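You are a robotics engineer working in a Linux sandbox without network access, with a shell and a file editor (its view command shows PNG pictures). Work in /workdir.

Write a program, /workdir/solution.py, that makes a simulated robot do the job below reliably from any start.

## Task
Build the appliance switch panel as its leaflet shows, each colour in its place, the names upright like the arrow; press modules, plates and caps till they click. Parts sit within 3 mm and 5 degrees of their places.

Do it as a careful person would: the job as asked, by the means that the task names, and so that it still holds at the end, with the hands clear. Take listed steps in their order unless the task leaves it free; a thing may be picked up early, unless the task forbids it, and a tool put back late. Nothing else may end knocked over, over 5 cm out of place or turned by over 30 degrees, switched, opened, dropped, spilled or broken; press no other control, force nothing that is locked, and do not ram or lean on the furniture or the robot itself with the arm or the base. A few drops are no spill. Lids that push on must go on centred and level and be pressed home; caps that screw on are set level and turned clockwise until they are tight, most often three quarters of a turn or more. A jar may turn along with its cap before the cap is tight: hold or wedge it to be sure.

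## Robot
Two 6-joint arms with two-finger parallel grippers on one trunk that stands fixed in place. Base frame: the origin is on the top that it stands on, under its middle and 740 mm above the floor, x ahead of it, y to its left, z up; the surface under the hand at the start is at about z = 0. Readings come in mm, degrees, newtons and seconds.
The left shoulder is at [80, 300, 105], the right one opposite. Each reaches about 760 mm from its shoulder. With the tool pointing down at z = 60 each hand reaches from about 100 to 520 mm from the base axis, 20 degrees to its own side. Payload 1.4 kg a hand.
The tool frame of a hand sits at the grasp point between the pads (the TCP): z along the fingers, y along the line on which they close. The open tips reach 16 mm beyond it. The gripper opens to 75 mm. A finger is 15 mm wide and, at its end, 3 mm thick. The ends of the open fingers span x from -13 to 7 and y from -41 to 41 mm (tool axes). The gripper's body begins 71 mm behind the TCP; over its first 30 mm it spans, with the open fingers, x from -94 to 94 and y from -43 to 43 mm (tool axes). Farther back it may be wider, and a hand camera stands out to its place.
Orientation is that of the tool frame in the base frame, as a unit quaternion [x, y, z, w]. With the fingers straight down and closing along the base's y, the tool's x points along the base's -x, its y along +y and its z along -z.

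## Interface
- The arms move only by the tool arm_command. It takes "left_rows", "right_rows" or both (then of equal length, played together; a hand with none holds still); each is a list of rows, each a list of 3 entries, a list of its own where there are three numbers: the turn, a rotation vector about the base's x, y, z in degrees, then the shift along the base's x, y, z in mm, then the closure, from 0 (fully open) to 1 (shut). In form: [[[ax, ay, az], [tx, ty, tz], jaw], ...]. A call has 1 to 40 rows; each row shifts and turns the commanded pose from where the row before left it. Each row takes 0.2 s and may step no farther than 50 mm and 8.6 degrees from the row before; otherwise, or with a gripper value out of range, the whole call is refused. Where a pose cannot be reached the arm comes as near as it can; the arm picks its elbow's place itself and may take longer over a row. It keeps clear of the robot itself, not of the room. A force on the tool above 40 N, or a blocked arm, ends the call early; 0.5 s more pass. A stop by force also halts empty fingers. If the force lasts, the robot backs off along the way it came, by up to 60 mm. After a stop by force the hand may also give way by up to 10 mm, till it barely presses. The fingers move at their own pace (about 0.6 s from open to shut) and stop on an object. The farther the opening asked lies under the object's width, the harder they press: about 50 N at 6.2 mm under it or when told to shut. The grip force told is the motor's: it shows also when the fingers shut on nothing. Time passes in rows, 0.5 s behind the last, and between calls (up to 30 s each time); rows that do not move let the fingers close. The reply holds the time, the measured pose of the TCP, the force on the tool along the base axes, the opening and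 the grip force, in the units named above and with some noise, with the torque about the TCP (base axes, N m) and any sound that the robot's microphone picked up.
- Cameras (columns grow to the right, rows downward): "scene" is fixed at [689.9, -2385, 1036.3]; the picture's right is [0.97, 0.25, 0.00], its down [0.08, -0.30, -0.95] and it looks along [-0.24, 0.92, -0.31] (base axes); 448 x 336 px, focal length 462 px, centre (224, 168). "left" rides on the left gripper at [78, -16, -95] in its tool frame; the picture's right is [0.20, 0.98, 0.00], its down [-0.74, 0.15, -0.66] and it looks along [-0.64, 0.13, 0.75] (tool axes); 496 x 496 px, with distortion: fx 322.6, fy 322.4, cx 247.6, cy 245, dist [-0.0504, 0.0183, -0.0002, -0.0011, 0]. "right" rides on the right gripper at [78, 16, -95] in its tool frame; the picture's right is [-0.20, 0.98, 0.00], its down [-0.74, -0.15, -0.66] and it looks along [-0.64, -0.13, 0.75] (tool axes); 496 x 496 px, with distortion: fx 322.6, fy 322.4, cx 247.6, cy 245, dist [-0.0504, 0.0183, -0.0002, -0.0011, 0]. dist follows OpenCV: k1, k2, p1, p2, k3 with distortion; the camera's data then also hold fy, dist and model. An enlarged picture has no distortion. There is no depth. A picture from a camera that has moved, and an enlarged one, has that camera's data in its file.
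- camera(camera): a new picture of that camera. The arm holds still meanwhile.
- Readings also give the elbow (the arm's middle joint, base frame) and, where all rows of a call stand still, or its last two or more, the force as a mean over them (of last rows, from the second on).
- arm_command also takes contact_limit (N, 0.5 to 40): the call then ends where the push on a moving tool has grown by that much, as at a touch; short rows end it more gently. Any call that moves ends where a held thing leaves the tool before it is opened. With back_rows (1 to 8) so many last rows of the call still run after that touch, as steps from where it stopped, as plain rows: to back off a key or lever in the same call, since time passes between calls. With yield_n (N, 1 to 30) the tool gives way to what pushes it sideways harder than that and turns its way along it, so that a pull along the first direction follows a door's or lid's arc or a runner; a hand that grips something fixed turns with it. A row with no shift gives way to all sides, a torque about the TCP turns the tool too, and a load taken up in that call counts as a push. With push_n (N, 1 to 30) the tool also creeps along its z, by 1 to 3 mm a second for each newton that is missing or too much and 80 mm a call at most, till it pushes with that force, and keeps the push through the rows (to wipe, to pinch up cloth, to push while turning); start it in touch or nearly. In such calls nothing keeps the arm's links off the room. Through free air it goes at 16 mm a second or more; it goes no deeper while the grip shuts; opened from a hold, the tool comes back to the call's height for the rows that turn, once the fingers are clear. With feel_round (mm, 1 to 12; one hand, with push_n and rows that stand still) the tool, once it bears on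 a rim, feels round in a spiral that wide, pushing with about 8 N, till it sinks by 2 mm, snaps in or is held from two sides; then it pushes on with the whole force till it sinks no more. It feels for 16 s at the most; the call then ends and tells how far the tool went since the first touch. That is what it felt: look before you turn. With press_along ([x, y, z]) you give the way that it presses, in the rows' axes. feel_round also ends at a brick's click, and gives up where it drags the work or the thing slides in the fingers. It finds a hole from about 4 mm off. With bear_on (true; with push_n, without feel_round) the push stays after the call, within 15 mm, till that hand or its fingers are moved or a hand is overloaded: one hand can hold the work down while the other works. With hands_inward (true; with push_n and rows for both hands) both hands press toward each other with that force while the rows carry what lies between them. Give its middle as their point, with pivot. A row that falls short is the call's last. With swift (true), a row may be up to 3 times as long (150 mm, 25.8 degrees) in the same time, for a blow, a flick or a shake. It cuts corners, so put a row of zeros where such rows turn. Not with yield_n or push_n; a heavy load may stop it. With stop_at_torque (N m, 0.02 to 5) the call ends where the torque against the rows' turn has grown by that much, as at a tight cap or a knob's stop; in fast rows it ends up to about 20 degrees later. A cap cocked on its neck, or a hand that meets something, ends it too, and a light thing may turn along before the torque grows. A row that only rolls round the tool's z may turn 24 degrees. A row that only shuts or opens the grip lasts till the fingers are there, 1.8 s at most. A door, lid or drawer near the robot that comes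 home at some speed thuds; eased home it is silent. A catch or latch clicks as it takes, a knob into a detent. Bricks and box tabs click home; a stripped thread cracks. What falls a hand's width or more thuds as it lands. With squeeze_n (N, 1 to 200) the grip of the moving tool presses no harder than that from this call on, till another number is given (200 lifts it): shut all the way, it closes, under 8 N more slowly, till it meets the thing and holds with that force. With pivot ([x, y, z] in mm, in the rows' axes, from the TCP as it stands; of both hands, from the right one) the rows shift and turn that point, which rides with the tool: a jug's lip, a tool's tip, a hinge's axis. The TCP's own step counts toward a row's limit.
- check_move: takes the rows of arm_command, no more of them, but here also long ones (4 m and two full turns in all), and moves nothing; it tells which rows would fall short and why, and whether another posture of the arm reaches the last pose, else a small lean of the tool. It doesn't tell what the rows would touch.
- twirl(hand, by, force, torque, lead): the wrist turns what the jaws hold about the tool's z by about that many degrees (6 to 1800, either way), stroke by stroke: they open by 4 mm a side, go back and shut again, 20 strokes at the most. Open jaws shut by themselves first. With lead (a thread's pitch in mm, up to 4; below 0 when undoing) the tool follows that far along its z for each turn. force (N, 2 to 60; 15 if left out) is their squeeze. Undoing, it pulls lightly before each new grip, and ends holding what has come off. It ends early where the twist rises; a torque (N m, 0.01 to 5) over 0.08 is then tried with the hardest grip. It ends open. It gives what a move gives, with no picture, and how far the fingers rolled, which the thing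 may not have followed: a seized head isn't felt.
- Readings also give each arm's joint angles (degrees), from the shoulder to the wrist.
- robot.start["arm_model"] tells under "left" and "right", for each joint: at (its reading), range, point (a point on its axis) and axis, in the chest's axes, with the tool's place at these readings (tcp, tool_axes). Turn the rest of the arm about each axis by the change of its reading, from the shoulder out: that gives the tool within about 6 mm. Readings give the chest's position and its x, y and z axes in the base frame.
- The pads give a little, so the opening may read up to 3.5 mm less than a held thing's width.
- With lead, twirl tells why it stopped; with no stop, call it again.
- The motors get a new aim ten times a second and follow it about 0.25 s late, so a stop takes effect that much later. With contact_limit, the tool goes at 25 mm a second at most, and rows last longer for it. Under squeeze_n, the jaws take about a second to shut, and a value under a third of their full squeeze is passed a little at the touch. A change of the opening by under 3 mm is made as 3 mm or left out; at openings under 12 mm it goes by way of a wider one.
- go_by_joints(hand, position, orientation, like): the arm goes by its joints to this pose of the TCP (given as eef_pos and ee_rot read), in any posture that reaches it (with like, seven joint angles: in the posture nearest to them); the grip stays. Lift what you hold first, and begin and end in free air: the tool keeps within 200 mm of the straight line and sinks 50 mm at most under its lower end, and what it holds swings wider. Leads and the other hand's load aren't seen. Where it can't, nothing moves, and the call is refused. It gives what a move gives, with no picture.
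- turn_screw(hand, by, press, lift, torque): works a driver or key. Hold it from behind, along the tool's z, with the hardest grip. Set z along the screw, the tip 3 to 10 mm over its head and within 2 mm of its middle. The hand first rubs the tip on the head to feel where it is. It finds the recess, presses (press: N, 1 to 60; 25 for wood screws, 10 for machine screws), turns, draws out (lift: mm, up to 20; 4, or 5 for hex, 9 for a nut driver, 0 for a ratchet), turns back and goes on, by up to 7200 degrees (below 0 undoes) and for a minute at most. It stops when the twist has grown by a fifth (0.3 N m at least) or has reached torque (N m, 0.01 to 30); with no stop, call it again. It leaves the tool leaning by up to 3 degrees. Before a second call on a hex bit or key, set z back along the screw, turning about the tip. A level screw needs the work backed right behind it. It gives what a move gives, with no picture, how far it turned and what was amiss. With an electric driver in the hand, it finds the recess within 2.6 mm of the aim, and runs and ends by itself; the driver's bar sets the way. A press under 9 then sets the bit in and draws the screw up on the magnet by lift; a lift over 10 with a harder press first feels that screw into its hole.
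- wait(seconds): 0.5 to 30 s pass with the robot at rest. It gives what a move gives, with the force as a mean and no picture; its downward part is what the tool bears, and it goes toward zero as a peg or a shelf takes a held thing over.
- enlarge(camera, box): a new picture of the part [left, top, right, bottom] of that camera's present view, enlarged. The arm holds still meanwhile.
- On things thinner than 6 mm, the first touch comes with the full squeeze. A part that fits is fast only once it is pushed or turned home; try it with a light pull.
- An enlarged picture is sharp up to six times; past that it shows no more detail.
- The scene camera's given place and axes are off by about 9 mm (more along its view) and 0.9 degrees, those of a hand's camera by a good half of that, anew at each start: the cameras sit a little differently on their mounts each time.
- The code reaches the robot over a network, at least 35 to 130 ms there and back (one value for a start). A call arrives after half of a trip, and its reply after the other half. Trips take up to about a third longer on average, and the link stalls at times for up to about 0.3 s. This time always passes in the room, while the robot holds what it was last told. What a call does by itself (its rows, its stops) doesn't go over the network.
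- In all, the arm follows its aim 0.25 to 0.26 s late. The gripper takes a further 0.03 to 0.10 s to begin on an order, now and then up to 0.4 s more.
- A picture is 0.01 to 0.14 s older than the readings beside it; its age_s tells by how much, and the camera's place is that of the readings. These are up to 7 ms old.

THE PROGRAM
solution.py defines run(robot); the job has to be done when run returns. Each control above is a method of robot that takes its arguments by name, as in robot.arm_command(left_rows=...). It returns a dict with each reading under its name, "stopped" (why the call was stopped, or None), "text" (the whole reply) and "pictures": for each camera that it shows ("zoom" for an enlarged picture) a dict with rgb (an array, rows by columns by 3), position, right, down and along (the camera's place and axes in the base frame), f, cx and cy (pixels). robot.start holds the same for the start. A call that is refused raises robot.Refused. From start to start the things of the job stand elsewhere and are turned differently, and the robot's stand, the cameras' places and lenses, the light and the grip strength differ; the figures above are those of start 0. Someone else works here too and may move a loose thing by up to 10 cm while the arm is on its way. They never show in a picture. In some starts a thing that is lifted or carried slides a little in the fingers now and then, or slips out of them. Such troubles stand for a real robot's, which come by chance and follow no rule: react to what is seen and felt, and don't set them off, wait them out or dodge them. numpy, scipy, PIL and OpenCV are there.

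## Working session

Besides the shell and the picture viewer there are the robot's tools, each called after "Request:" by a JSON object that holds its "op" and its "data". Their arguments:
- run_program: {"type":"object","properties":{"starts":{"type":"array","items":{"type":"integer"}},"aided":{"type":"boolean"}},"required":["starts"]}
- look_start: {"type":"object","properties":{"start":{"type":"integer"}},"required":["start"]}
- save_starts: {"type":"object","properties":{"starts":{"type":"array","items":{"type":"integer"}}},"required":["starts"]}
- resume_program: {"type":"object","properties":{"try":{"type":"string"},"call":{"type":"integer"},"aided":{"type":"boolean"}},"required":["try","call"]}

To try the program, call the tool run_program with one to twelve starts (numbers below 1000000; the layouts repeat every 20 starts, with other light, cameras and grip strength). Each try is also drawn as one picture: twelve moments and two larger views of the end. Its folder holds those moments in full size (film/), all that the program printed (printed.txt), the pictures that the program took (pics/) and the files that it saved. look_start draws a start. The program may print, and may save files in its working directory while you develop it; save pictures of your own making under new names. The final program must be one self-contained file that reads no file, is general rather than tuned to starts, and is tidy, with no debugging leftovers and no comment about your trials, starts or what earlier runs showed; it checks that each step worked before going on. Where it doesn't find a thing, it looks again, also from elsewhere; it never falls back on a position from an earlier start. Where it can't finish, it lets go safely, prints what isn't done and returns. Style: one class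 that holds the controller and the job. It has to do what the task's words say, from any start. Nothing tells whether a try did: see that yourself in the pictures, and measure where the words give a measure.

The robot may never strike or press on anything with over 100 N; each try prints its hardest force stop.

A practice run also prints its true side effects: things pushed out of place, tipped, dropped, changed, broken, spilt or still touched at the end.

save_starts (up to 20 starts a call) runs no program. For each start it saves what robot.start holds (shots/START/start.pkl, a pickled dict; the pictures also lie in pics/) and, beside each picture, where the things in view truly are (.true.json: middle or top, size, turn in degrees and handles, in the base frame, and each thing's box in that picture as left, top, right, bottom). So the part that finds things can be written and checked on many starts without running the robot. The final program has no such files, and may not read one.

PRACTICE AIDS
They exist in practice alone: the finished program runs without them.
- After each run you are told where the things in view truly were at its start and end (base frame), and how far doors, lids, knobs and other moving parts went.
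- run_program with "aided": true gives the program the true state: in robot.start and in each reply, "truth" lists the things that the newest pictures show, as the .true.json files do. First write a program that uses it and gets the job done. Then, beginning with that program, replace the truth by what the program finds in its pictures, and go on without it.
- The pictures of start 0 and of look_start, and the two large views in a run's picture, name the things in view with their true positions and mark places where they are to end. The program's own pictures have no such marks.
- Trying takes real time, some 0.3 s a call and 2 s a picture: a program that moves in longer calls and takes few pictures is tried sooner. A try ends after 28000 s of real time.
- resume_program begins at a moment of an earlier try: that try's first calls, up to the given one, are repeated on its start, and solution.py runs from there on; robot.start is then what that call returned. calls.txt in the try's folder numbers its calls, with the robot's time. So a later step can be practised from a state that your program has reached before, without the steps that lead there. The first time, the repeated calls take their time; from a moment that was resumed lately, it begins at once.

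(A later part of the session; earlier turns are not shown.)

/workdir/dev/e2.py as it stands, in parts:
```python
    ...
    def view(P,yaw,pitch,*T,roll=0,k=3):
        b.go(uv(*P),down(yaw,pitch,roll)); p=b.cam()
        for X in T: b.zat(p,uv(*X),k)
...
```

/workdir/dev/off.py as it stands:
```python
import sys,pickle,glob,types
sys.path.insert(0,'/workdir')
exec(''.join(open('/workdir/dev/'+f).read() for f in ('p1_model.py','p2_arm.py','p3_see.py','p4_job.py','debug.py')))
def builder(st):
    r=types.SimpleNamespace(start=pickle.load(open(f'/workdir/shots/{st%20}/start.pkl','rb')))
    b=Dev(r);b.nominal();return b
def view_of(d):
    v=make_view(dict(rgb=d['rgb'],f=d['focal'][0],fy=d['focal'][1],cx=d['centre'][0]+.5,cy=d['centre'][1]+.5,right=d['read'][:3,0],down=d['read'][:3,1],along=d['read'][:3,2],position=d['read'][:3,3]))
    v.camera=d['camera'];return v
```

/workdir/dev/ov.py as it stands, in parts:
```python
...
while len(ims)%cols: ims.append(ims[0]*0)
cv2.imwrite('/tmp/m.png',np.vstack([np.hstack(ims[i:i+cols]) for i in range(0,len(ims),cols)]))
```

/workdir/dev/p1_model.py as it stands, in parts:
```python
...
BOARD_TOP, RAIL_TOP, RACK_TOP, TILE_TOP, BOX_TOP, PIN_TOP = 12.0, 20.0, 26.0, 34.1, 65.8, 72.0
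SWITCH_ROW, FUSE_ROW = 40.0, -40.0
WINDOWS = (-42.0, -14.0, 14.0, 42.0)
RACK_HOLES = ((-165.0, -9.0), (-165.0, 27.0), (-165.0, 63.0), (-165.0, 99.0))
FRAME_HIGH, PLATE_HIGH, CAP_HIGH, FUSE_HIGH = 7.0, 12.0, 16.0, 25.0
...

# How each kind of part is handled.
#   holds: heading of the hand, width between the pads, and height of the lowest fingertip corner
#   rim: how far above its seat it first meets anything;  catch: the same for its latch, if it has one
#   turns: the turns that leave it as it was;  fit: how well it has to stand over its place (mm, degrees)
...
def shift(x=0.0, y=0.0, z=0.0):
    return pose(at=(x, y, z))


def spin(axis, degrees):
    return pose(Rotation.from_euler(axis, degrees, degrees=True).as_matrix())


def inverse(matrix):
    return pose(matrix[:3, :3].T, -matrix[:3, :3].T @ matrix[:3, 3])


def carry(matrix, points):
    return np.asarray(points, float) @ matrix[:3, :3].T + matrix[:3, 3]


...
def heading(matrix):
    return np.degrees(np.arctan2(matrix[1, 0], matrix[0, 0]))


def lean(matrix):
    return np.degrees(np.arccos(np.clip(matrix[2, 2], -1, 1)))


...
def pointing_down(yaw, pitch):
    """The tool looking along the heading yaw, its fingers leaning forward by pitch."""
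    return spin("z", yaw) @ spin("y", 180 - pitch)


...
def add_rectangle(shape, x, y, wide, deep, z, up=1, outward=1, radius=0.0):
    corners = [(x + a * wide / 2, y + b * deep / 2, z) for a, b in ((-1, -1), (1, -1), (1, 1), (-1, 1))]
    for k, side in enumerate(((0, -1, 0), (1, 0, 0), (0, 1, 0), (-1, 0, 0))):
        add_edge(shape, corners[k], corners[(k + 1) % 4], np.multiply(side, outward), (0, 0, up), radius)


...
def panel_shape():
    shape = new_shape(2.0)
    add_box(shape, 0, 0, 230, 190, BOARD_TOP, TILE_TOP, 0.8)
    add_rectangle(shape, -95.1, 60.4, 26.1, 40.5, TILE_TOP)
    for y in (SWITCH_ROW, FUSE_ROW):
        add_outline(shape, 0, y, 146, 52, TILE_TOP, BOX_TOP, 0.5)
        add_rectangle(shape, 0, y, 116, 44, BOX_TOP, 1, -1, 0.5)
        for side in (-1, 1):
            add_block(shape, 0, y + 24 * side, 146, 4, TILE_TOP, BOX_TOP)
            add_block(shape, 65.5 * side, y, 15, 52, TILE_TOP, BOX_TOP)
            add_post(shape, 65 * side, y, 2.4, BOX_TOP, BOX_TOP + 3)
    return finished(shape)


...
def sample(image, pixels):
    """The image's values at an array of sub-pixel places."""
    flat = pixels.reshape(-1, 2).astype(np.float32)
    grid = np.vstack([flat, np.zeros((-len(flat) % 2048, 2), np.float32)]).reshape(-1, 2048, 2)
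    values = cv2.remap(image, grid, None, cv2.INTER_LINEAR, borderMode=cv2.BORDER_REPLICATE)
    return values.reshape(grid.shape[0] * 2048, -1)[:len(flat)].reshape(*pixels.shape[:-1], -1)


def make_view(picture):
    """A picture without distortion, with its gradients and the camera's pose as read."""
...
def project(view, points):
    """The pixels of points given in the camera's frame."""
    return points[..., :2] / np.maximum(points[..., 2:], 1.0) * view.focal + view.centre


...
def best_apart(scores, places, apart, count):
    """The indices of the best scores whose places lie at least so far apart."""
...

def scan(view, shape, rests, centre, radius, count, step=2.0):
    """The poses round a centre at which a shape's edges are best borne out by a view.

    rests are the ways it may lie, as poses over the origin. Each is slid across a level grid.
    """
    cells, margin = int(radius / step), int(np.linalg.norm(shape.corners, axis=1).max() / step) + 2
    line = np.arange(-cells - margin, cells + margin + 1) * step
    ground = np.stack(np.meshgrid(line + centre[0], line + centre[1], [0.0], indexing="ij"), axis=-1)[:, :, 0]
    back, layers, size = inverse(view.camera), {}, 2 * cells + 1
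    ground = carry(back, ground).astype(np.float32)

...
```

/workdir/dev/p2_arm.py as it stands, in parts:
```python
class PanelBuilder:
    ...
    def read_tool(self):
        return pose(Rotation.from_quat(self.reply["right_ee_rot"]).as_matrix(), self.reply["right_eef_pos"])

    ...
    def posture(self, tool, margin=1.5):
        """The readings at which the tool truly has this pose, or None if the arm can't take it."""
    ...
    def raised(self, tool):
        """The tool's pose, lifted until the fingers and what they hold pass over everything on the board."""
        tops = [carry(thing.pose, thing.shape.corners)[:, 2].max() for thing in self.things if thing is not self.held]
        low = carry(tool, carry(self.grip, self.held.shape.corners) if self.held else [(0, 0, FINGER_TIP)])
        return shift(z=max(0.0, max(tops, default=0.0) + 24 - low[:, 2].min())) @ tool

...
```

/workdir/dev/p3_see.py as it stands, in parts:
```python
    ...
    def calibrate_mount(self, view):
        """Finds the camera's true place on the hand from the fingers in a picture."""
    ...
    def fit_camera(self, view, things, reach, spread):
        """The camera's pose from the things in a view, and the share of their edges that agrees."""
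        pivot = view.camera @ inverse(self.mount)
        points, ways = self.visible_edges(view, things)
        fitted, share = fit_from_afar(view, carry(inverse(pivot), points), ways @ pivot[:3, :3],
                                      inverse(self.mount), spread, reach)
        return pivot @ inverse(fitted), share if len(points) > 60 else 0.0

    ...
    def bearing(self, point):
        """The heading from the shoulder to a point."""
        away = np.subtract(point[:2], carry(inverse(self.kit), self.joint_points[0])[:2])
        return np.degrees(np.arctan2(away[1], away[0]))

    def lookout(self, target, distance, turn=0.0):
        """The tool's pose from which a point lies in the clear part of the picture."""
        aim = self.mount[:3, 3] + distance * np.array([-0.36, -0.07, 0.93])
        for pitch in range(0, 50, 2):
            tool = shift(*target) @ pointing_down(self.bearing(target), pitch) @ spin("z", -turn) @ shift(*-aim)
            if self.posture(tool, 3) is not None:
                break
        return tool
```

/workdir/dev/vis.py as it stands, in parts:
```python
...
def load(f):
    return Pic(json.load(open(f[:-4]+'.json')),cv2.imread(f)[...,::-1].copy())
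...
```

Request:
{"op": "run_program", "data": {"starts": [101,107,113,118,123,136]}}

```text
start 101: the program crashed; ended at 15 s after 9 calls; force stops 0; side effects: none; picture: runs/021_start101/film.png
truly, at the start (base frame, mm): grid frame middle [219.0, -14.0, 24.0], turned -45.0 degrees; grid frame middle [158.0, -75.0, 24.0], turned -45.0 degrees; front plate middle [622.0, -417.0, 26.0], turned -45.0 degrees; front plate middle [561.0, -478.0, 26.0], turned -45.0 degrees; red switch module middle [495.0, -537.0, 31.0], turned -45.0 degrees; yellow switch module middle [410.0, -453.0, 31.0], turned -45.0 degrees; green switch module middle [537.0, -580.0, 31.0], turned -45.0 degrees; blue switch module middle [453.0, -495.0, 31.0], turned -45.0 degrees; fuse holder middle [57.0, -99.0, 31.0], turned -45.0 degrees; tiled switch panel middle [357.0, -279.0, 42.0], turned -45.0 degrees; switch kit board middle [357.0, -279.0, 13.0], turned -45.0 degrees; switch panel leaflet middle [542.0, -88.0, 133.0], turned -46.0 degrees
truly, at the end (base frame, mm): grid frame middle [219.0, -14.0, 24.0], turned -45.0 degrees; grid frame middle [158.0, -75.0, 24.0], turned -45.0 degrees; front plate middle [622.0, -417.0, 26.0], turned -45.0 degrees; front plate middle [561.0, -478.0, 26.0], turned -45.0 degrees; red switch module middle [495.0, -537.0, 31.0], turned -45.0 degrees; fuse holder middle [184.0, -226.0, 31.0], turned -45.0 degrees; fuse cap middle [457.0, -410.0, 20.0], turned -45.0 degrees; yellow switch module middle [410.0, -453.0, 31.0], turned -45.0 degrees; fuse holder middle [141.0, -184.0, 31.0], turned -45.0 degrees; fuse cap middle [487.0, -380.0, 20.0], turned -45.0 degrees; green switch module middle [537.0, -580.0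, 31.0], turned -45.0 degrees; fuse cap middle [518.0, -349.0, 20.0], turned -45.0 degrees; blue switch module middle [453.0, -495.0, 31.0], turned -45.0 degrees; fuse cap middle [548.0, -319.0, 20.0], turned -45.0 degrees; tiled switch panel middle [357.0, -279.0, 42.0], turned -45.0 degrees; switch kit board middle [357.0, -279.0, 13.0], turned -45.0 degrees
Traceback (most recent call last):
  File "solution.py", line 1103, in run
    b.travel(b.lookout(P,290));out.append((b.look(),round(b.view.share,2)));keep('survey')
    ~~~~~~~~^^^^^^^^^^^^^^^^^^
  File "solution.py", line 701, in travel
    first, last, across = self.joints, self.easy_posture(end), []
                                       ~~~~~~~~~~~~~~~~~^^^^^
  File "solution.py", line 591, in easy_posture
    raise RuntimeError("a place is out of the arm's reach")
RuntimeError: a place is out of the arm's reach

start 107: the program crashed; ended at 15 s after 9 calls; force stops 0; side effects: none; picture: runs/021_start107/film.png
truly, at the start (base frame, mm): grid frame middle [219.0, -14.0, 24.0], turned -45.0 degrees; grid frame middle [158.0, -75.0, 24.0], turned -45.0 degrees; front plate middle [622.0, -417.0, 26.0], turned -45.0 degrees; front plate middle [561.0, -478.0, 26.0], turned -45.0 degrees; red switch module middle [495.0, -537.0, 31.0], turned -45.0 degrees; fuse holder middle [184.0, -226.0, 31.0], turned -45.0 degrees; yellow switch module middle [410.0, -453.0, 31.0], turned -45.0 degrees; green switch module middle [537.0, -580.0, 31.0], turned -45.0 degrees; blue switch module middle [453.0, -495.0, 31.0], turned -45.0 degrees; tiled switch panel middle [357.0, -279.0, 42.0], turned -45.0 degrees; switch kit board middle [357.0, -279.0, 13.0], turned -45.0 degrees; swan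 neck spout middle [151.0, -422.0, -271.0], turned -135.0 degrees; switch panel leaflet middle [560.0, -94.0, 133.0], turned -45.0 degrees
truly, at the end (base frame, mm): grid frame middle [219.0, -14.0, 24.0], turned -45.0 degrees; grid frame middle [158.0, -75.0, 24.0], turned -45.0 degrees; front plate middle [622.0, -417.0, 26.0], turned -45.0 degrees; front plate middle [561.0, -478.0, 26.0], turned -45.0 degrees; red switch module middle [495.0, -537.0, 31.0], turned -45.0 degrees; fuse holder middle [184.0, -226.0, 31.0], turned -45.0 degrees; fuse cap middle [457.0, -410.0, 20.0], turned -45.0 degrees; yellow switch module middle [410.0, -453.0, 31.0], turned -45.0 degrees; fuse holder middle [141.0, -184.0, 31.0], turned -45.0 degrees; fuse cap middle [487.0, -380.0, 20.0], turned -45.0 degrees; green switch module middle [537.0, -580.0, 31.0], turned -45.0 degrees; fuse holder middle [99.0, -141.0, 31.0], turned -45.0 degrees; fuse cap middle [518.0, -349.0, 20.0], turned -45.0 degrees; blue switch module middle [453.0, -495.0, 31.0], turned -45.0 degrees; fuse cap middle [548.0, -319.0, 20.0], turned -45.0 degrees; tiled switch panel middle [357.0, -279.0, 42.0], turned -45.0 degrees
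Traceback (most recent call last):
  File "solution.py", line 1103, in run
    b.travel(b.lookout(P,290));out.append((b.look(),round(b.view.share,2)));keep('survey')
    ~~~~~~~~^^^^^^^^^^^^^^^^^^
  File "solution.py", line 701, in travel
    first, last, across = self.joints, self.easy_posture(end), []
                                       ~~~~~~~~~~~~~~~~~^^^^^
  File "solution.py", line 591, in easy_posture
    raise RuntimeError("a place is out of the arm's reach")
RuntimeError: a place is out of the arm's reach

start 113: the program ran to its end; ended at 37 s after 27 calls; force stops 0; side effects: none; picture: runs/021_start113/film.png
truly, at the start (base frame, mm): grid frame middle [219.0, -14.0, 24.0], turned -45.0 degrees; grid frame middle [158.0, -75.0, 24.0], turned -45.0 degrees; front plate middle [622.0, -417.0, 26.0], turned -45.0 degrees; front plate middle [561.0, -478.0, 26.0], turned -45.0 degrees; red switch module middle [495.0, -537.0, 31.0], turned -45.0 degrees; fuse cap middle [457.0, -410.0, 20.0], turned -45.0 degrees; yellow switch module middle [410.0, -453.0, 31.0], turned -45.0 degrees; green switch module middle [537.0, -580.0, 31.0], turned -45.0 degrees; blue switch module middle [453.0, -495.0, 31.0], turned -45.0 degrees; fuse holder middle [57.0, -99.0, 31.0], turned -45.0 degrees; tiled switch panel middle [357.0, -279.0, 42.0], turned -45.0 degrees; switch kit board middle [357.0, -279.0, 13.0], turned -45.0 degrees; switch panel leaflet middle [561.0, -114.0, 133.0], turned -41.0 degrees
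truly, at the end (base frame, mm): grid frame middle [219.0, -14.0, 24.0], turned -45.0 degrees; grid frame middle [158.0, -75.0, 24.0], turned -45.0 degrees; red three amp fuse middle [260.0, -144.0, 28.0], turned -45.0 degrees; red three amp fuse middle [285.0, -118.0, 28.0], turned -45.0 degrees; black five amp fuse middle [310.0, -93.0, 28.0], turned -45.0 degrees; front plate middle [622.0, -417.0, 26.0], turned -45.0 degrees; front plate middle [561.0, -478.0, 26.0], turned -45.0 degrees; red switch module middle [495.0, -537.0, 31.0], turned -45.0 degrees; fuse holder middle [184.0, -226.0, 31.0], turned -45.0 degrees; fuse cap middle [457.0, -410.0, 20.0], turned -45.0 degrees; yellow switch module middle [410.0, -453.0, 31.0], turned -45.0 degrees; fuse holder middle [141.0, -184.0, 31.0], turned -45.0 degrees; fuse cap middle [487.0, -380.0, 20.0], turned -45.0 degrees; green switch module middle [537.0, -580.0, 31.0], turned -45.0 degrees; fuse cap middle [518.0, -349.0, 20.0], turned -45.0 degrees; blue switch module middle [453.0, -495.0, 31.0], turned -45.0 degrees
[True, (True, 0.81), (True, 0.75), (True, 0.85), (True, 0.8), (True, 0.79), (True, 0.82)]

start 118: the program crashed; ended at 15 s after 9 calls; force stops 0; side effects: none; picture: runs/021_start118/film.png
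truly, at the start (base frame, mm): grid frame middle [219.0, -14.0, 24.0], turned -45.0 degrees; grid frame middle [158.0, -75.0, 24.0], turned -45.0 degrees; front plate middle [622.0, -417.0, 26.0], turned -45.0 degrees; front plate middle [561.0, -478.0, 26.0], turned -45.0 degrees; red switch module middle [495.0, -537.0, 31.0], turned -45.0 degrees; fuse holder middle [184.0, -226.0, 31.0], turned -45.0 degrees; fuse cap middle [457.0, -410.0, 20.0], turned -45.0 degrees; yellow switch module middle [410.0, -453.0, 31.0], turned -45.0 degrees; fuse holder middle [141.0, -184.0, 31.0], turned -45.0 degrees; fuse cap middle [487.0, -380.0, 20.0], turned -45.0 degrees; green switch module middle [537.0, -580.0, 31.0], turned -45.0 degrees; fuse holder middle [99.0, -141.0, 31.0], turned -45.0 degrees; fuse cap middle [518.0, -349.0, 20.0], turned -45.0 degrees; blue switch module middle [453.0, -495.0, 31.0], turned -45.0 degrees; fuse holder middle [57.0, -99.0, 31.0], turned -45.0 degrees; fuse cap middle [548.0, -319.0, 20.0], turned -45.0 degrees
truly, at the end (base frame, mm): grid frame middle [219.0, -14.0, 24.0], turned -45.0 degrees; grid frame middle [158.0, -75.0, 24.0], turned -45.0 degrees; front plate middle [622.0, -417.0, 26.0], turned -45.0 degrees; front plate middle [561.0, -478.0, 26.0], turned -45.0 degrees; red switch module middle [495.0, -537.0, 31.0], turned -45.0 degrees; fuse holder middle [184.0, -226.0, 31.0], turned -45.0 degrees; fuse cap middle [457.0, -410.0, 20.0], turned -45.0 degrees; yellow switch module middle [410.0, -453.0, 31.0], turned -45.0 degrees; fuse holder middle [141.0, -184.0, 31.0], turned -45.0 degrees; fuse cap middle [487.0, -380.0, 20.0], turned -45.0 degrees; green switch module middle [537.0, -580.0, 31.0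], turned -45.0 degrees; fuse holder middle [99.0, -141.0, 31.0], turned -45.0 degrees; fuse cap middle [518.0, -349.0, 20.0], turned -45.0 degrees; blue switch module middle [453.0, -495.0, 31.0], turned -45.0 degrees; fuse holder middle [57.0, -99.0, 31.0], turned -45.0 degrees; fuse cap middle [548.0, -319.0, 20.0], turned -45.0 degrees
Traceback (most recent call last):
  File "solution.py", line 1103, in run
    b.travel(b.lookout(P,290));out.append((b.look(),round(b.view.share,2)));keep('survey')
    ~~~~~~~~^^^^^^^^^^^^^^^^^^
  File "solution.py", line 701, in travel
    first, last, across = self.joints, self.easy_posture(end), []
                                       ~~~~~~~~~~~~~~~~~^^^^^
  File "solution.py", line 591, in easy_posture
    raise RuntimeError("a place is out of the arm's reach")
RuntimeError: a place is out of the arm's reach

start 123: the program crashed; ended at 15 s after 9 calls; force stops 0; side effects: none; picture: runs/021_start123/film.png
truly, at the start (base frame, mm): grid frame middle [219.0, -14.0, 24.0], turned -45.0 degrees; grid frame middle [158.0, -75.0, 24.0], turned -45.0 degrees; front plate middle [622.0, -417.0, 26.0], turned -45.0 degrees; front plate middle [561.0, -478.0, 26.0], turned -45.0 degrees; red switch module middle [495.0, -537.0, 31.0], turned -45.0 degrees; fuse holder middle [184.0, -226.0, 31.0], turned -45.0 degrees; fuse cap middle [457.0, -410.0, 20.0], turned -45.0 degrees; yellow switch module middle [410.0, -453.0, 31.0], turned -45.0 degrees; fuse holder middle [141.0, -184.0, 31.0], turned -45.0 degrees; fuse cap middle [487.0, -380.0, 20.0], turned -45.0 degrees; green switch module middle [537.0, -580.0, 31.0], turned -45.0 degrees; fuse holder middle [99.0, -141.0, 31.0], turned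 -45.0 degrees; fuse cap middle [518.0, -349.0, 20.0], turned -45.0 degrees; blue switch module middle [453.0, -495.0, 31.0], turned -45.0 degrees; fuse holder middle [57.0, -99.0, 31.0], turned -45.0 degrees; fuse cap middle [548.0, -319.0, 20.0], turned -45.0 degrees
truly, at the end (base frame, mm): grid frame middle [219.0, -14.0, 24.0], turned -45.0 degrees; grid frame middle [158.0, -75.0, 24.0], turned -45.0 degrees; red three amp fuse middle [285.0, -118.0, 28.0], turned -45.0 degrees; front plate middle [622.0, -417.0, 26.0], turned -45.0 degrees; front plate middle [561.0, -478.0, 26.0], turned -45.0 degrees; red switch module middle [495.0, -537.0, 31.0], turned -45.0 degrees; fuse holder middle [184.0, -226.0, 31.0], turned -45.0 degrees; fuse cap middle [457.0, -410.0, 20.0], turned -45.0 degrees; yellow switch module middle [410.0, -453.0, 31.0], turned -45.0 degrees; fuse holder middle [141.0, -184.0, 31.0], turned -45.0 degrees; fuse cap middle [487.0, -380.0, 20.0], turned -45.0 degrees; green switch module middle [537.0, -580.0, 31.0], turned -45.0 degrees; fuse holder middle [99.0, -141.0, 31.0], turned -45.0 degrees; fuse cap middle [518.0, -349.0, 20.0], turned -45.0 degrees; blue switch module middle [453.0, -495.0, 31.0], turned -45.0 degrees; fuse holder middle [57.0, -99.0, 31.0], turned -45.0 degrees
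Traceback (most recent call last):
  File "solution.py", line 1103, in run
    b.travel(b.lookout(P,290));out.append((b.look(),round(b.view.share,2)));keep('survey')
    ~~~~~~~~^^^^^^^^^^^^^^^^^^
  File "solution.py", line 701, in travel
    first, last, across = self.joints, self.easy_posture(end), []
                                       ~~~~~~~~~~~~~~~~~^^^^^
  File "solution.py", line 591, in easy_posture
    raise RuntimeError("a place is out of the arm's reach")
RuntimeError: a place is out of the arm's reach

start 136: the program crashed; ended at 15 s after 9 calls; force stops 0; side effects: none; picture: runs/021_start136/film.png
truly, at the start (base frame, mm): grid frame middle [219.0, -14.0, 24.0], turned -45.0 degrees; front plate middle [622.0, -417.0, 26.0], turned -45.0 degrees; front plate middle [561.0, -478.0, 26.0], turned -45.0 degrees; red switch module middle [495.0, -537.0, 31.0], turned -45.0 degrees; yellow switch module middle [410.0, -453.0, 31.0], turned -45.0 degrees; green switch module middle [537.0, -580.0, 31.0], turned -45.0 degrees; fuse holder middle [99.0, -141.0, 31.0], turned -45.0 degrees; blue switch module middle [453.0, -495.0, 31.0], turned -45.0 degrees; switch panel leaflet middle [494.0, -60.0, 133.0], turned -45.0 degrees; tiled switch panel middle [357.0, -279.0, 42.0], turned -45.0 degrees; switch kit board middle [357.0, -279.0, 13.0], turned -45.0 degrees
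truly, at the end (base frame, mm): grid frame middle [219.0, -14.0, 24.0], turned -45.0 degrees; grid frame middle [158.0, -75.0, 24.0], turned -45.0 degrees; red three amp fuse middle [285.0, -118.0, 28.0], turned -45.0 degrees; front plate middle [622.0, -417.0, 26.0], turned -45.0 degrees; front plate middle [561.0, -478.0, 26.0], turned -45.0 degrees; red switch module middle [495.0, -537.0, 31.0], turned -45.0 degrees; fuse holder middle [184.0, -226.0, 31.0], turned -45.0 degrees; fuse cap middle [457.0, -410.0, 20.0], turned -45.0 degrees; yellow switch module middle [410.0, -453.0, 31.0], turned -45.0 degrees; fuse holder middle [141.0, -184.0, 31.0], turned -45.0 degrees; fuse cap middle [487.0, -380.0, 20.0], turned -45.0 degrees; green switch module middle [537.0, -580.0, 31.0], turned -45.0 degrees; fuse holder middle [99.0, -141.0, 31.0], turned -45.0 degrees; fuse cap middle [518.0, -349.0, 20.0], turned -45.0 degrees; blue switch module middle [453.0, -495.0, 31.0], turned -45.0 degrees; fuse cap middle [548.0, -319.0, 20.0], turned -45.0 degrees
Traceback (most recent call last):
  File "solution.py", line 1103, in run
    b.travel(b.lookout(P,290));out.append((b.look(),round(b.view.share,2)));keep('survey')
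    ~~~~~~~~^^^^^^^^^^^^^^^^^^
  File "solution.py", line 701, in travel
    first, last, across = self.joints, self.easy_posture(end), []
                                       ~~~~~~~~~~~~~~~~~^^^^^
  File "solution.py", line 591, in easy_posture
    raise RuntimeError("a place is out of the arm's reach")
RuntimeError: a place is out of the arm's reach
```

```bash
cd /workdir && python3 - <<'E'
s=open('dev/p3_see.py').read()
old=s[s.index('    def lookout('):]
new='''    def lookout(self, target, distance, turn=0.0):
        """The tool's pose from which a point lies in the clear part of the picture, or None."""
        for _, pitch, share in sorted((pitch + 90 * abs(1 - share), pitch, share) for pitch in range(0, 61, 3)
                                      for share in (0.7, 0.8, 0.9, 1.0, 1.2, 1.5)):
            aim = self.mount[:3, 3] + share * distance * np.array([-0.36, -0.07, 0.93])
            tool = shift(*target) @ pointing_down(self.bearing(target), pitch) @ spin("z", -turn) @ shift(*-aim)
            if self.posture(self.raised(tool), 4) is not None:
                return self.raised(tool)
        return None

'''
s=s.replace(old,new)
open('dev/p3_see.py','w').write(s)
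E
cd dev; cat > g4.py <<'E'
from off import *
b=builder(1);b.calibrate_mount(b.view)
for P in ((0,-20,30),(-250,-60,20),(-240,60,20),(190,0,20),(300,0,20),(-300,-120,10),(-200,-130,10),(420,100,0),(-430,-50,0)):
    T=b.lookout(P,290)
    print(P,None if T is None else (T[:3,3],round(180-lean(T)),b.posture(T),np.linalg.norm((T@b.mount)[:3,3]-P).round()))
V=pickle.load(open('../runs/021_start113/views.pkl','rb'))
ims=[cv2.resize(d['rgb'][::-1,::-1,::-1],(320,320),interpolation=cv2.INTER_AREA) for d in V]
for k,i in enumerate(ims): cv2.putText(i,f"{k} {V[k]['tag']}",(5,25),0,.7,(0,255,255),2)
while len(ims)%5: ims.append(ims[0]*0)
cv2.imwrite('/tmp/m.png',np.vstack([np.hstack(ims[i:i+5]) for i in range(0,len(ims),5)]))
E
python3 g4.py
```

```text
(0, -20, 30) (array([-54.18, -71.28, 196.13]), 12, array([  2.37, -12.78,  98.56,  82.22,  90.21,   0.98]), np.float64(290.0))
(-250, -60, 20) (array([-244.28,  -76.49,  144.04]), 0, array([ 63.3 , -15.56, 113.62,  81.94,  90.  ,  -0.08]), np.float64(232.0))
(-240, 60, 20) (array([-233.58,   -5.5 ,  189.8 ]), 9, array([54.83, -7.54, 95.82, 82.72, 90.15,  0.89]), np.float64(290.0))
(190, 0, 20) (array([123.73, -34.24, 186.13]), 12, array([-14.17,  23.83,  60.51,  83.65,  90.12,   0.56]), np.float64(290.0))
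(300, 0, 20) (array([207.75, -37.66, 172.43]), 21, array([-20.08,  32.45,  51.69,  74.87,  90.19,   0.48]), np.float64(290.0))
(-300, -120, 10) (array([-287.5 , -132.18,  134.04]), 0, array([ 89.9 , -21.42, 119.82,  81.61,  90.  ,  -0.09]), np.float64(232.0))
(-200, -130, 10) (array([-197.39, -136.89,  108.8 ]), 0, array([ 46.88, -31.91, 131.12,  80.79,  90.  ,  -1.  ]), np.float64(205.0))
(420, 100, 0) (array([298.27,  40.07, 121.46]), 36, array([-16.74,  45.18,  47.01,  51.81,  90.26,   0.35]), np.float64(290.0))
(-430, -50, 0) (array([-386.79,  -86.95,  173.  ]), 6, array([99.16, -2.83, 95.64, 81.19, 90.09,  0.82]), np.float64(290.0))
```

View /tmp/m.png

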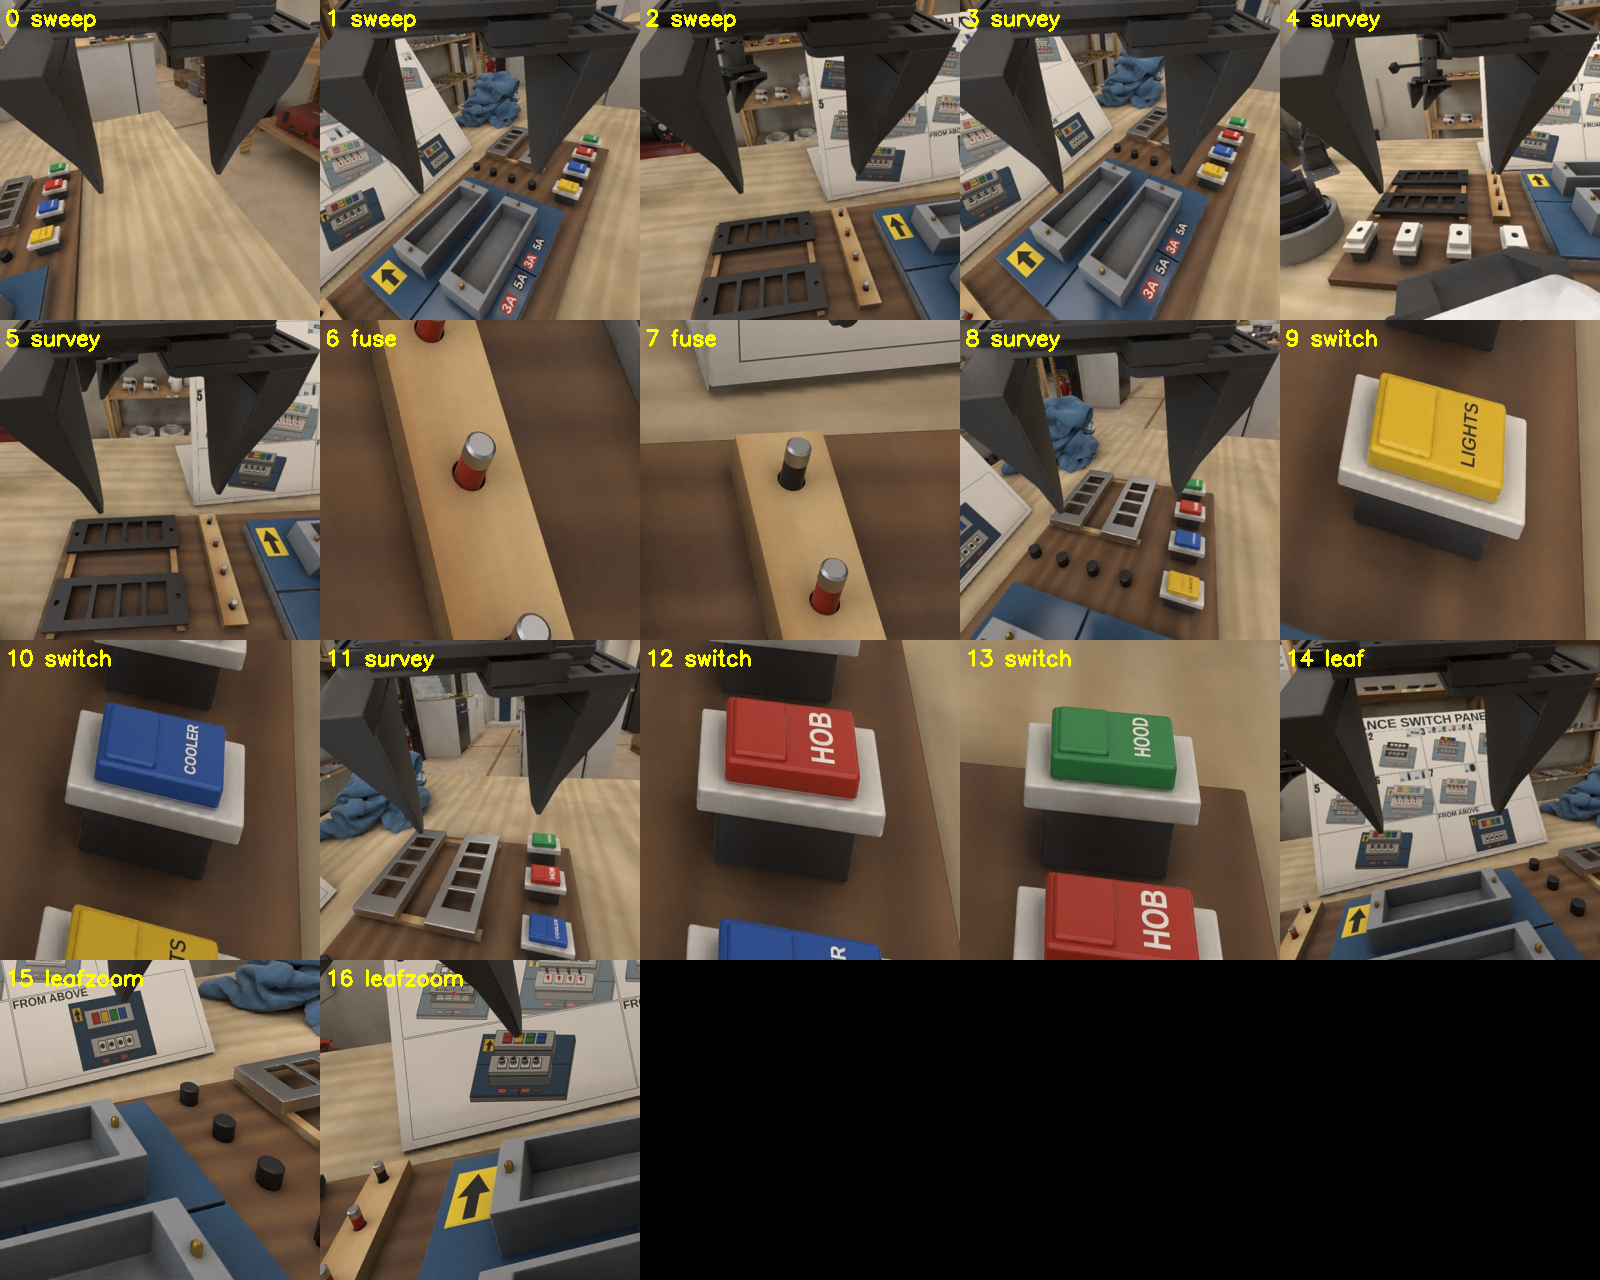

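```bash
cd /workdir && python3 - <<'E'
s=open('dev/p1_model.py').read()
s=s.replace('''RACK_HOLES =''','''ARROW, LABEL_ROW = (-95.1, 60.4), -80.0
RACK_HOLES =''').replace("add_rectangle(shape, -95.1, 60.4, 26.1, 40.5, TILE_TOP)","add_rectangle(shape, *ARROW, 26.1, 40.5, TILE_TOP)")
s=s.replace('''

# How each kind of part is handled.''','''
# Colours, as the logarithms of red and of blue against green.
COLOURS = {"red": (1.1, -0.1), "yellow": (0.27, -1.3), "green": (-0.8, -0.5), "blue": (-0.55, 0.55),
           "grey": (0.05, -0.05), "wood": (0.35, -0.42)}
SWITCH_COLOURS = ("red", "yellow", "green", "blue")

# How each kind of part is handled.''')
s=s.replace('''

def scan(view''','''
def scan(view''')
s+='''

def grid(xs, ys, z):
    return np.array([(x, y, z) for x in xs for y in ys], float)


def colour_names(rgb):
    logs = np.log(np.asarray(rgb, np.float32) + 8)
    apart = (logs[..., ::2] - logs[..., 1:2])[..., None, :] - np.float32(list(COLOURS.values()))
    return np.array(list(COLOURS))[(apart ** 2).sum(-1).argmin(-1)]


def blobs(mask, least):
    """The middles and areas of a mask's patches, the largest first."""
    _, _, stats, middles = cv2.connectedComponentsWithStats(mask.astype(np.uint8))
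    found = [(middle, area) for middle, area in zip(middles[1:], stats[1:, cv2.CC_STAT_AREA]) if area >= least]
    return sorted(found, key=lambda blob: -blob[1])


def guess_kits(view):
    """Poses of the kit that put the panel's arrow on something yellow and its tiles on blue, the best first."""
    names = colour_names(view.smooth)
    blue = np.float32(names == "blue")
    probes = grid(np.arange(-130, 131, 10), np.arange(-110, 111, 10), TILE_TOP)
    tiled = (np.abs(probes[:, :2]) < (115, 95)).all(1)
    boxed = (np.abs(probes[:, 0]) < 73) & (np.abs(np.abs(probes[:, 1]) - SWITCH_ROW) < 26)
    probes[boxed, 2] = BOX_TOP
    wanted, guesses = np.where(tiled & ~boxed, 1.0, -1.0), []
    for middle, _ in blobs(cv2.dilate(np.uint8(names == "yellow"), np.ones((5, 5))), 80)[:8]:
        ray = view.camera[:3, :3] @ np.r_[(middle - view.centre) / view.focal, 1]
        if ray[2] > -0.2:
            continue
        arrow = view.camera[:3, 3] + ray * (TILE_TOP - view.camera[2, 3]) / ray[2]
        for yaw in range(0, 360, 4):
            kit = shift(*arrow[:2]) @ spin("z", yaw) @ shift(-ARROW[0], -ARROW[1])
            pixels = project(view, carry(inverse(view.camera) @ kit, probes))
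            inside = ((pixels > 0) & (pixels < view.size - 1)).all(1)
            guesses.append(((sample(blue, pixels)[:, 0] * wanted * inside).sum(), kit))
    if not guesses:
        return []
    places = np.array([carry(kit, (100, -80, 0)) for _, kit in guesses])
    return [guesses[k][1] for k in best_apart(np.array([score for score, _ in guesses]), places, 25, 3)]


def switch_order(view):
    """The switches' colours in a picture of the leaflet, from the arrow's end on, or None."""
    names = colour_names(view.smooth)
    patches = {name: blobs(cv2.morphologyEx(np.uint8(names == name), cv2.MORPH_OPEN, np.ones((3, 3))), 20)[:12]
               for name in SWITCH_COLOURS}
    arrows = np.array([middle for middle, _ in blobs(names == "yellow", 12)]).reshape(-1, 2)
    for row in itertools.product(*patches.values()):
        middles, areas = (np.array(column) for column in zip(*row))
        size = np.sqrt(areas.mean())
        if areas.max() > 3 * areas.min() or np.ptp(middles, axis=0).max() > 7 * size:
            continue
        for order in itertools.permutations(range(4)):
            steps = np.diff(middles[list(order)], axis=0)
            step, pitch = steps.mean(0), np.linalg.norm(steps.mean(0))
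            arrow = middles[order[0]] + (ARROW[0] - WINDOWS[0]) / (WINDOWS[1] - WINDOWS[0]) * step
            if np.abs(steps - step).max() < 0.25 * pitch and (np.linalg.norm(arrows - arrow, axis=1) < 1.2 * pitch).any():
                return [SWITCH_COLOURS[k] for k in order]
    return None
'''
open('dev/p1_model.py','w').write(s)
E
cd dev; cat > g5.py <<'E'
from off import *
import json,time
def load(f):
    d=json.load(open(f[:-3]+'json'));d['rgb']=cv2.imread(f)[...,::-1].copy();return make_view(d)
for run in sorted(glob.glob('../runs/021*')):
    st=int(run.split('start')[1]);b=builder(st);b.things=b.things[:2]
    b.view=load(run+'/pics/000_right.png');
    fs=sorted(glob.glob(run+'/pics/00[1-7]_right.png'))
    nom=b.mount.copy();b.calibrate_mount(b.view)
    for f in fs:
        v=load(f);cam=v.read@inverse(nom)@b.mount;v.camera=cam;t=time.time();G=guess_kits(v);out=[]
        for g in G:
            v.camera=inverse(g)@cam;c,s=b.fit_camera(v,b.things,44,(15,15,15,4,4,4));k=cam@inverse(c)
            out.append(f'({g[0,3]:.0f},{g[1,3]:.0f},{heading(g):.0f})->({k[0,3]:.0f},{k[1,3]:.0f},{heading(k):.0f}) {s:.2f}')
        print(st,f[-13:-10],round(time.time()-t,1),*out)
V=pickle.load(open('../runs/021_start113/views.pkl','rb'))
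for k,d in enumerate(V):
    t=time.time();o=switch_order(view_of(d))
    if o or time.time()-t>1: print(k,o,time.time()-t)
for f in ('../runs/004_start14/pics/008_zoom.png','../runs/004_start14/pics/010_zoom.png','../runs/004_start14/pics/007_right.png'): print(switch_order(load(f)))
E
python3 g5.py
```

```text
101 004 1.1 (553,-429,48)->(546,-425,46) 0.25 (556,-445,40)->(585,-451,42) 0.25 (557,-460,32)->(542,-478,31) 0.21
101 006 1.1 (524,-421,48)->(519,-453,44) 0.35 (527,-437,40)->(564,-413,44) 0.37 (528,-460,28)->(576,-422,33) 0.25
107 004 1.1 (519,-398,40)->(517,-374,45) 0.22 (514,-376,52)->(484,-391,50) 0.20 (520,-422,28)->(505,-416,29) 0.17
107 006 1.0 (336,-279,-40)->(324,-266,-43) 0.65 (380,-329,128)->(365,-300,129) 0.24 (283,-472,-132)->(277,-470,-132) 0.24
113 004 0.9 (411,-344,120)->(411,-341,121) 0.23 (316,-390,176)->(325,-392,176) 0.11 (298,-487,-132)->(317,-492,-132) 0.14
113 006 1.0 (354,-291,-44)->(356,-290,-45) 0.91 (369,-286,-36)->(359,-291,-40) 0.34 (424,-363,124)->(409,-320,126) 0.22
118 004 1.0 (566,-433,48)->(569,-448,45) 0.24 (570,-465,32)->(585,-469,32) 0.16 (565,-496,16)->(598,-488,18) 0.14
118 006 1.0 (531,-426,44)->(523,-438,45) 0.31 (534,-441,36)->(572,-410,42) 0.25 (527,-411,52)->(520,-435,48) 0.22
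123 004 1.0 (411,-337,128)->(416,-327,132) 0.27 (313,-479,-132)->(355,-489,-134) 0.16 (326,-388,180)->(326,-406,178) 0.10
123 006 1.0 (362,-274,-40)->(361,-276,-41) 0.89 (377,-268,-32)->(367,-276,-36) 0.35 (347,-278,-48)->(352,-276,-46) 0.40
136 004 1.1 (405,-330,124)->(402,-311,125) 0.31 (299,-472,-132)->(341,-482,-132) 0.17 (516,-412,48)->(519,-413,44) 0.28
136 006 1.0 (348,-289,-44)->(350,-287,-45) 0.91 (363,-284,-36)->(354,-287,-38) 0.35 (333,-291,-52)->(330,-263,-48) 0.35
16 ['red', 'yellow', 'green', 'blue'] 0.07321548461914062
['red', 'yellow', 'green', 'blue']
['red', 'yellow', 'green', 'blue']
None
```

```bash
cd /workdir/dev; ls ../runs/021_start101/pics/*.png | tr '\n' ' '; cat > g6.py <<'E'
from off import *
ims=[];ms=[]
pal={'red':(0,0,255),'yellow':(0,255,255),'green':(0,255,0),'blue':(255,0,0),'grey':(128,128,128),'wood':(40,80,120)}
for st in (101,107,118,123):
    im=cv2.imread(f'../runs/021_start{st}/pics/006_right.png');n=colour_names(cv2.GaussianBlur(im[...,::-1].astype(np.float32),(0,0),.8));m=np.zeros_like(im)
    for k,c in pal.items(): m[n==k]=c
    ims.append(cv2.resize(im[::-1,::-1],(380,380)));ms.append(cv2.resize(m[::-1,::-1],(380,380)))
cv2.imwrite('/tmp/m.png',np.vstack([np.hstack(ims),np.hstack(ms)]))
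E
python3 g6.py
```

```text
../runs/021_start101/pics/000_left.png ../runs/021_start101/pics/000_right.png ../runs/021_start101/pics/000_scene.png ../runs/021_start101/pics/004_right.png ../runs/021_start101/pics/006_right.png ../runs/021_start101/pics/009_right.png ../runs/021_start101/pics/011_right.png 
```

View /tmp/m.png

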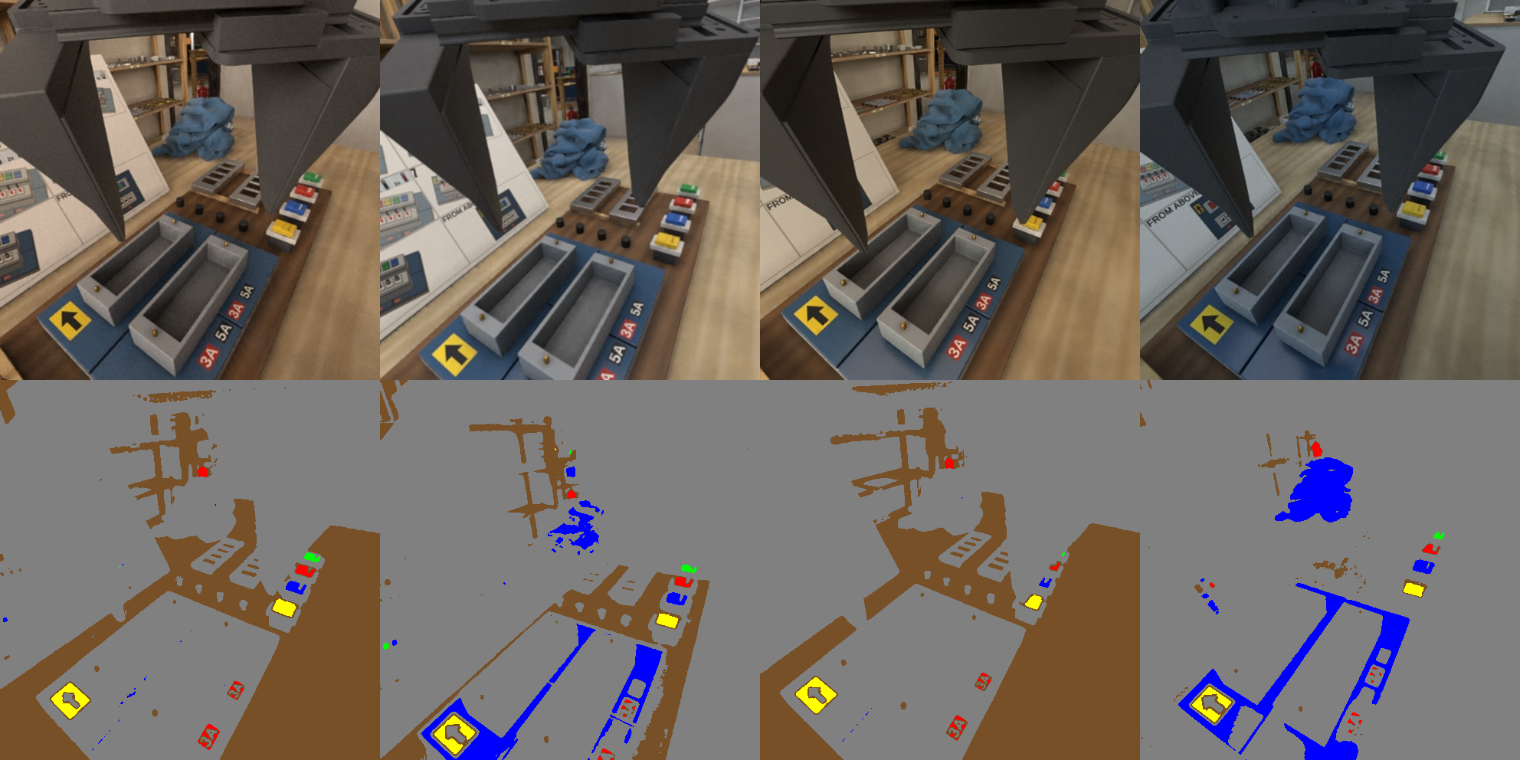

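```bash
cd /workdir/dev; cat > g7.py <<'E'
from off import *
import json
def load(f):
    d=json.load(open(f[:-3]+'json'));d['rgb']=cv2.imread(f)[...,::-1].copy();return make_view(d)
def ch(c): c=np.asarray(c)+4;return np.array([np.log(c[0]/c[1]),np.log(c[2]/c[1])])
for run in sorted(glob.glob('../runs/021*')):
    st=int(run.split('start')[1]);b=builder(st);v0=load(run+'/pics/000_right.png');nom=b.mount.copy();b.mount=inverse(b.read_tool())@v0.read;nom=b.mount.copy();b.calibrate_mount(v0)
    v=load(run+'/pics/006_right.png');cam=v.read@inverse(nom)@b.mount
    best=max((b.fit_camera(SimpleNamespace(**{**vars(v),'camera':inverse(shift(357+dx,-279+dy)@spin('z',-45))@cam}),b.things,44,(15,15,15,4,4,4)) for dx,dy in ((0,0),(-25,10),(15,-10))),key=lambda f:f[1]);v.camera=best[0]
    def col(P,vv=v,M=None): return np.median(sample(vv.smooth,project(vv,carry(inverse(vv.camera if M is None else M),P))),0)
    fing=np.array([(x,s*(37.5+y),z) for s in(-1,1) for x,y,z in((6,4,-5),(6,5,-15),(6,8,-25),(6,10,-35),(-10,0,-10),(-15,1,-20),(-5,0,0),(-20,2,-30))])
    f=col(fing,v,b.mount);f0=col(fing,v0,b.mount);rim=col(grid((-69,-61,61,69),(-60,-50,-30,-20,20,30,50,60),BOX_TOP))
    w=ch(f);print(st,round(best[1],2),'finger',f.round(),w,'start',ch(f0)-w,'rim',rim.round(),ch(rim)-w,'tile',ch(col(grid((-100,-85,85,100),(-70,-40,-10,10,20),TILE_TOP)))-w,'board',ch(col(grid((130,140,185),(-50,-40,0,40),12)))-w)
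    print('      ',*[f'{t.colour or t.kind} {ch(col(carry(t.pose,grid((-5,0,5),(5,8,11),38))))-w}' for t in b.things if t.kind=='switch'],'arrow',ch(col(grid((-105,-85),(44,50,77),TILE_TOP)))-w,'label',ch(col(grid((-51,-33,5,23),(-85,-80,-75),TILE_TOP)))-w)
E
python3 g7.py
```

```text
101 0.79 finger [67. 61. 56.] [ 0.1  -0.08] start [ 0.01 -0.02] rim [129. 121. 114.] [-0.04  0.02] tile [-0.31  0.27] board [ 0.11 -0.25]
       yellow [ 0.18 -1.25] blue [-0.47  0.59] red [ 0.94 -0.2 ] green [-0.65 -0.48] arrow [ 0.13 -1.31] label [0.82 0.05]
107 0.77 finger [49. 45. 44.] [ 0.06 -0.04] start [-0.04 -0.03] rim [142. 143. 145.] [-0.07  0.05] tile [-0.35  0.3 ] board [ 0.13 -0.1 ]
       yellow [ 0.13 -1.05] blue [-0.46  0.58] red [ 0.9  -0.13] green [-0.71 -0.47] arrow [ 0.09 -1.11] label [0.64 0.15]
113 0.84 finger [52. 47. 45.] [ 0.08 -0.05] start [-0.03 -0.02] rim [139. 138. 137.] [-0.07  0.04] tile [-0.33  0.26] board [ 0.21 -0.18]
       yellow [ 0.13 -1.06] blue [-0.47  0.56] red [ 0.91 -0.15] green [-0.76 -0.49] arrow [ 0.09 -1.12] label [0.68 0.06]
118 0.79 finger [61. 58. 51.] [ 0.05 -0.11] start [0.02 0.01] rim [133. 126. 117.] [-0.    0.03] tile [-0.24  0.27] board [ 0.19 -0.21]
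       yellow [ 0.03 -0.02] blue [ 0.01 -0.01] red [ 0.02 -0.  ] green [ 0.01 -0.01] arrow [ 0.15 -1.27] label [0.77 0.04]
123 0.82 finger [40. 43. 46.] [-0.07  0.08] start [ 0.01 -0.03] rim [ 99. 109. 118.] [-0.02  0.  ] tile [-0.12  0.14] board [ 0.1  -0.21]
       yellow [ 0.2  -1.09] blue [-0.37  0.52] red [ 0.85 -0.14] green [-0.01 -0.03] arrow [ 0.15 -1.18] label [0.68 0.01]
136 0.82 finger [54. 51. 52.] [0.06 0.03] start [ 0.   -0.01] rim [122. 120. 128.] [-0.04  0.03] tile [-0.36  0.28] board [ 0.17 -0.19]
       yellow [ 0.16 -1.13] blue [-0.52  0.6 ] red [ 0.97 -0.19] green [-0.71 -0.52] arrow [ 0.12 -1.21] label [0.78 0.03]
```

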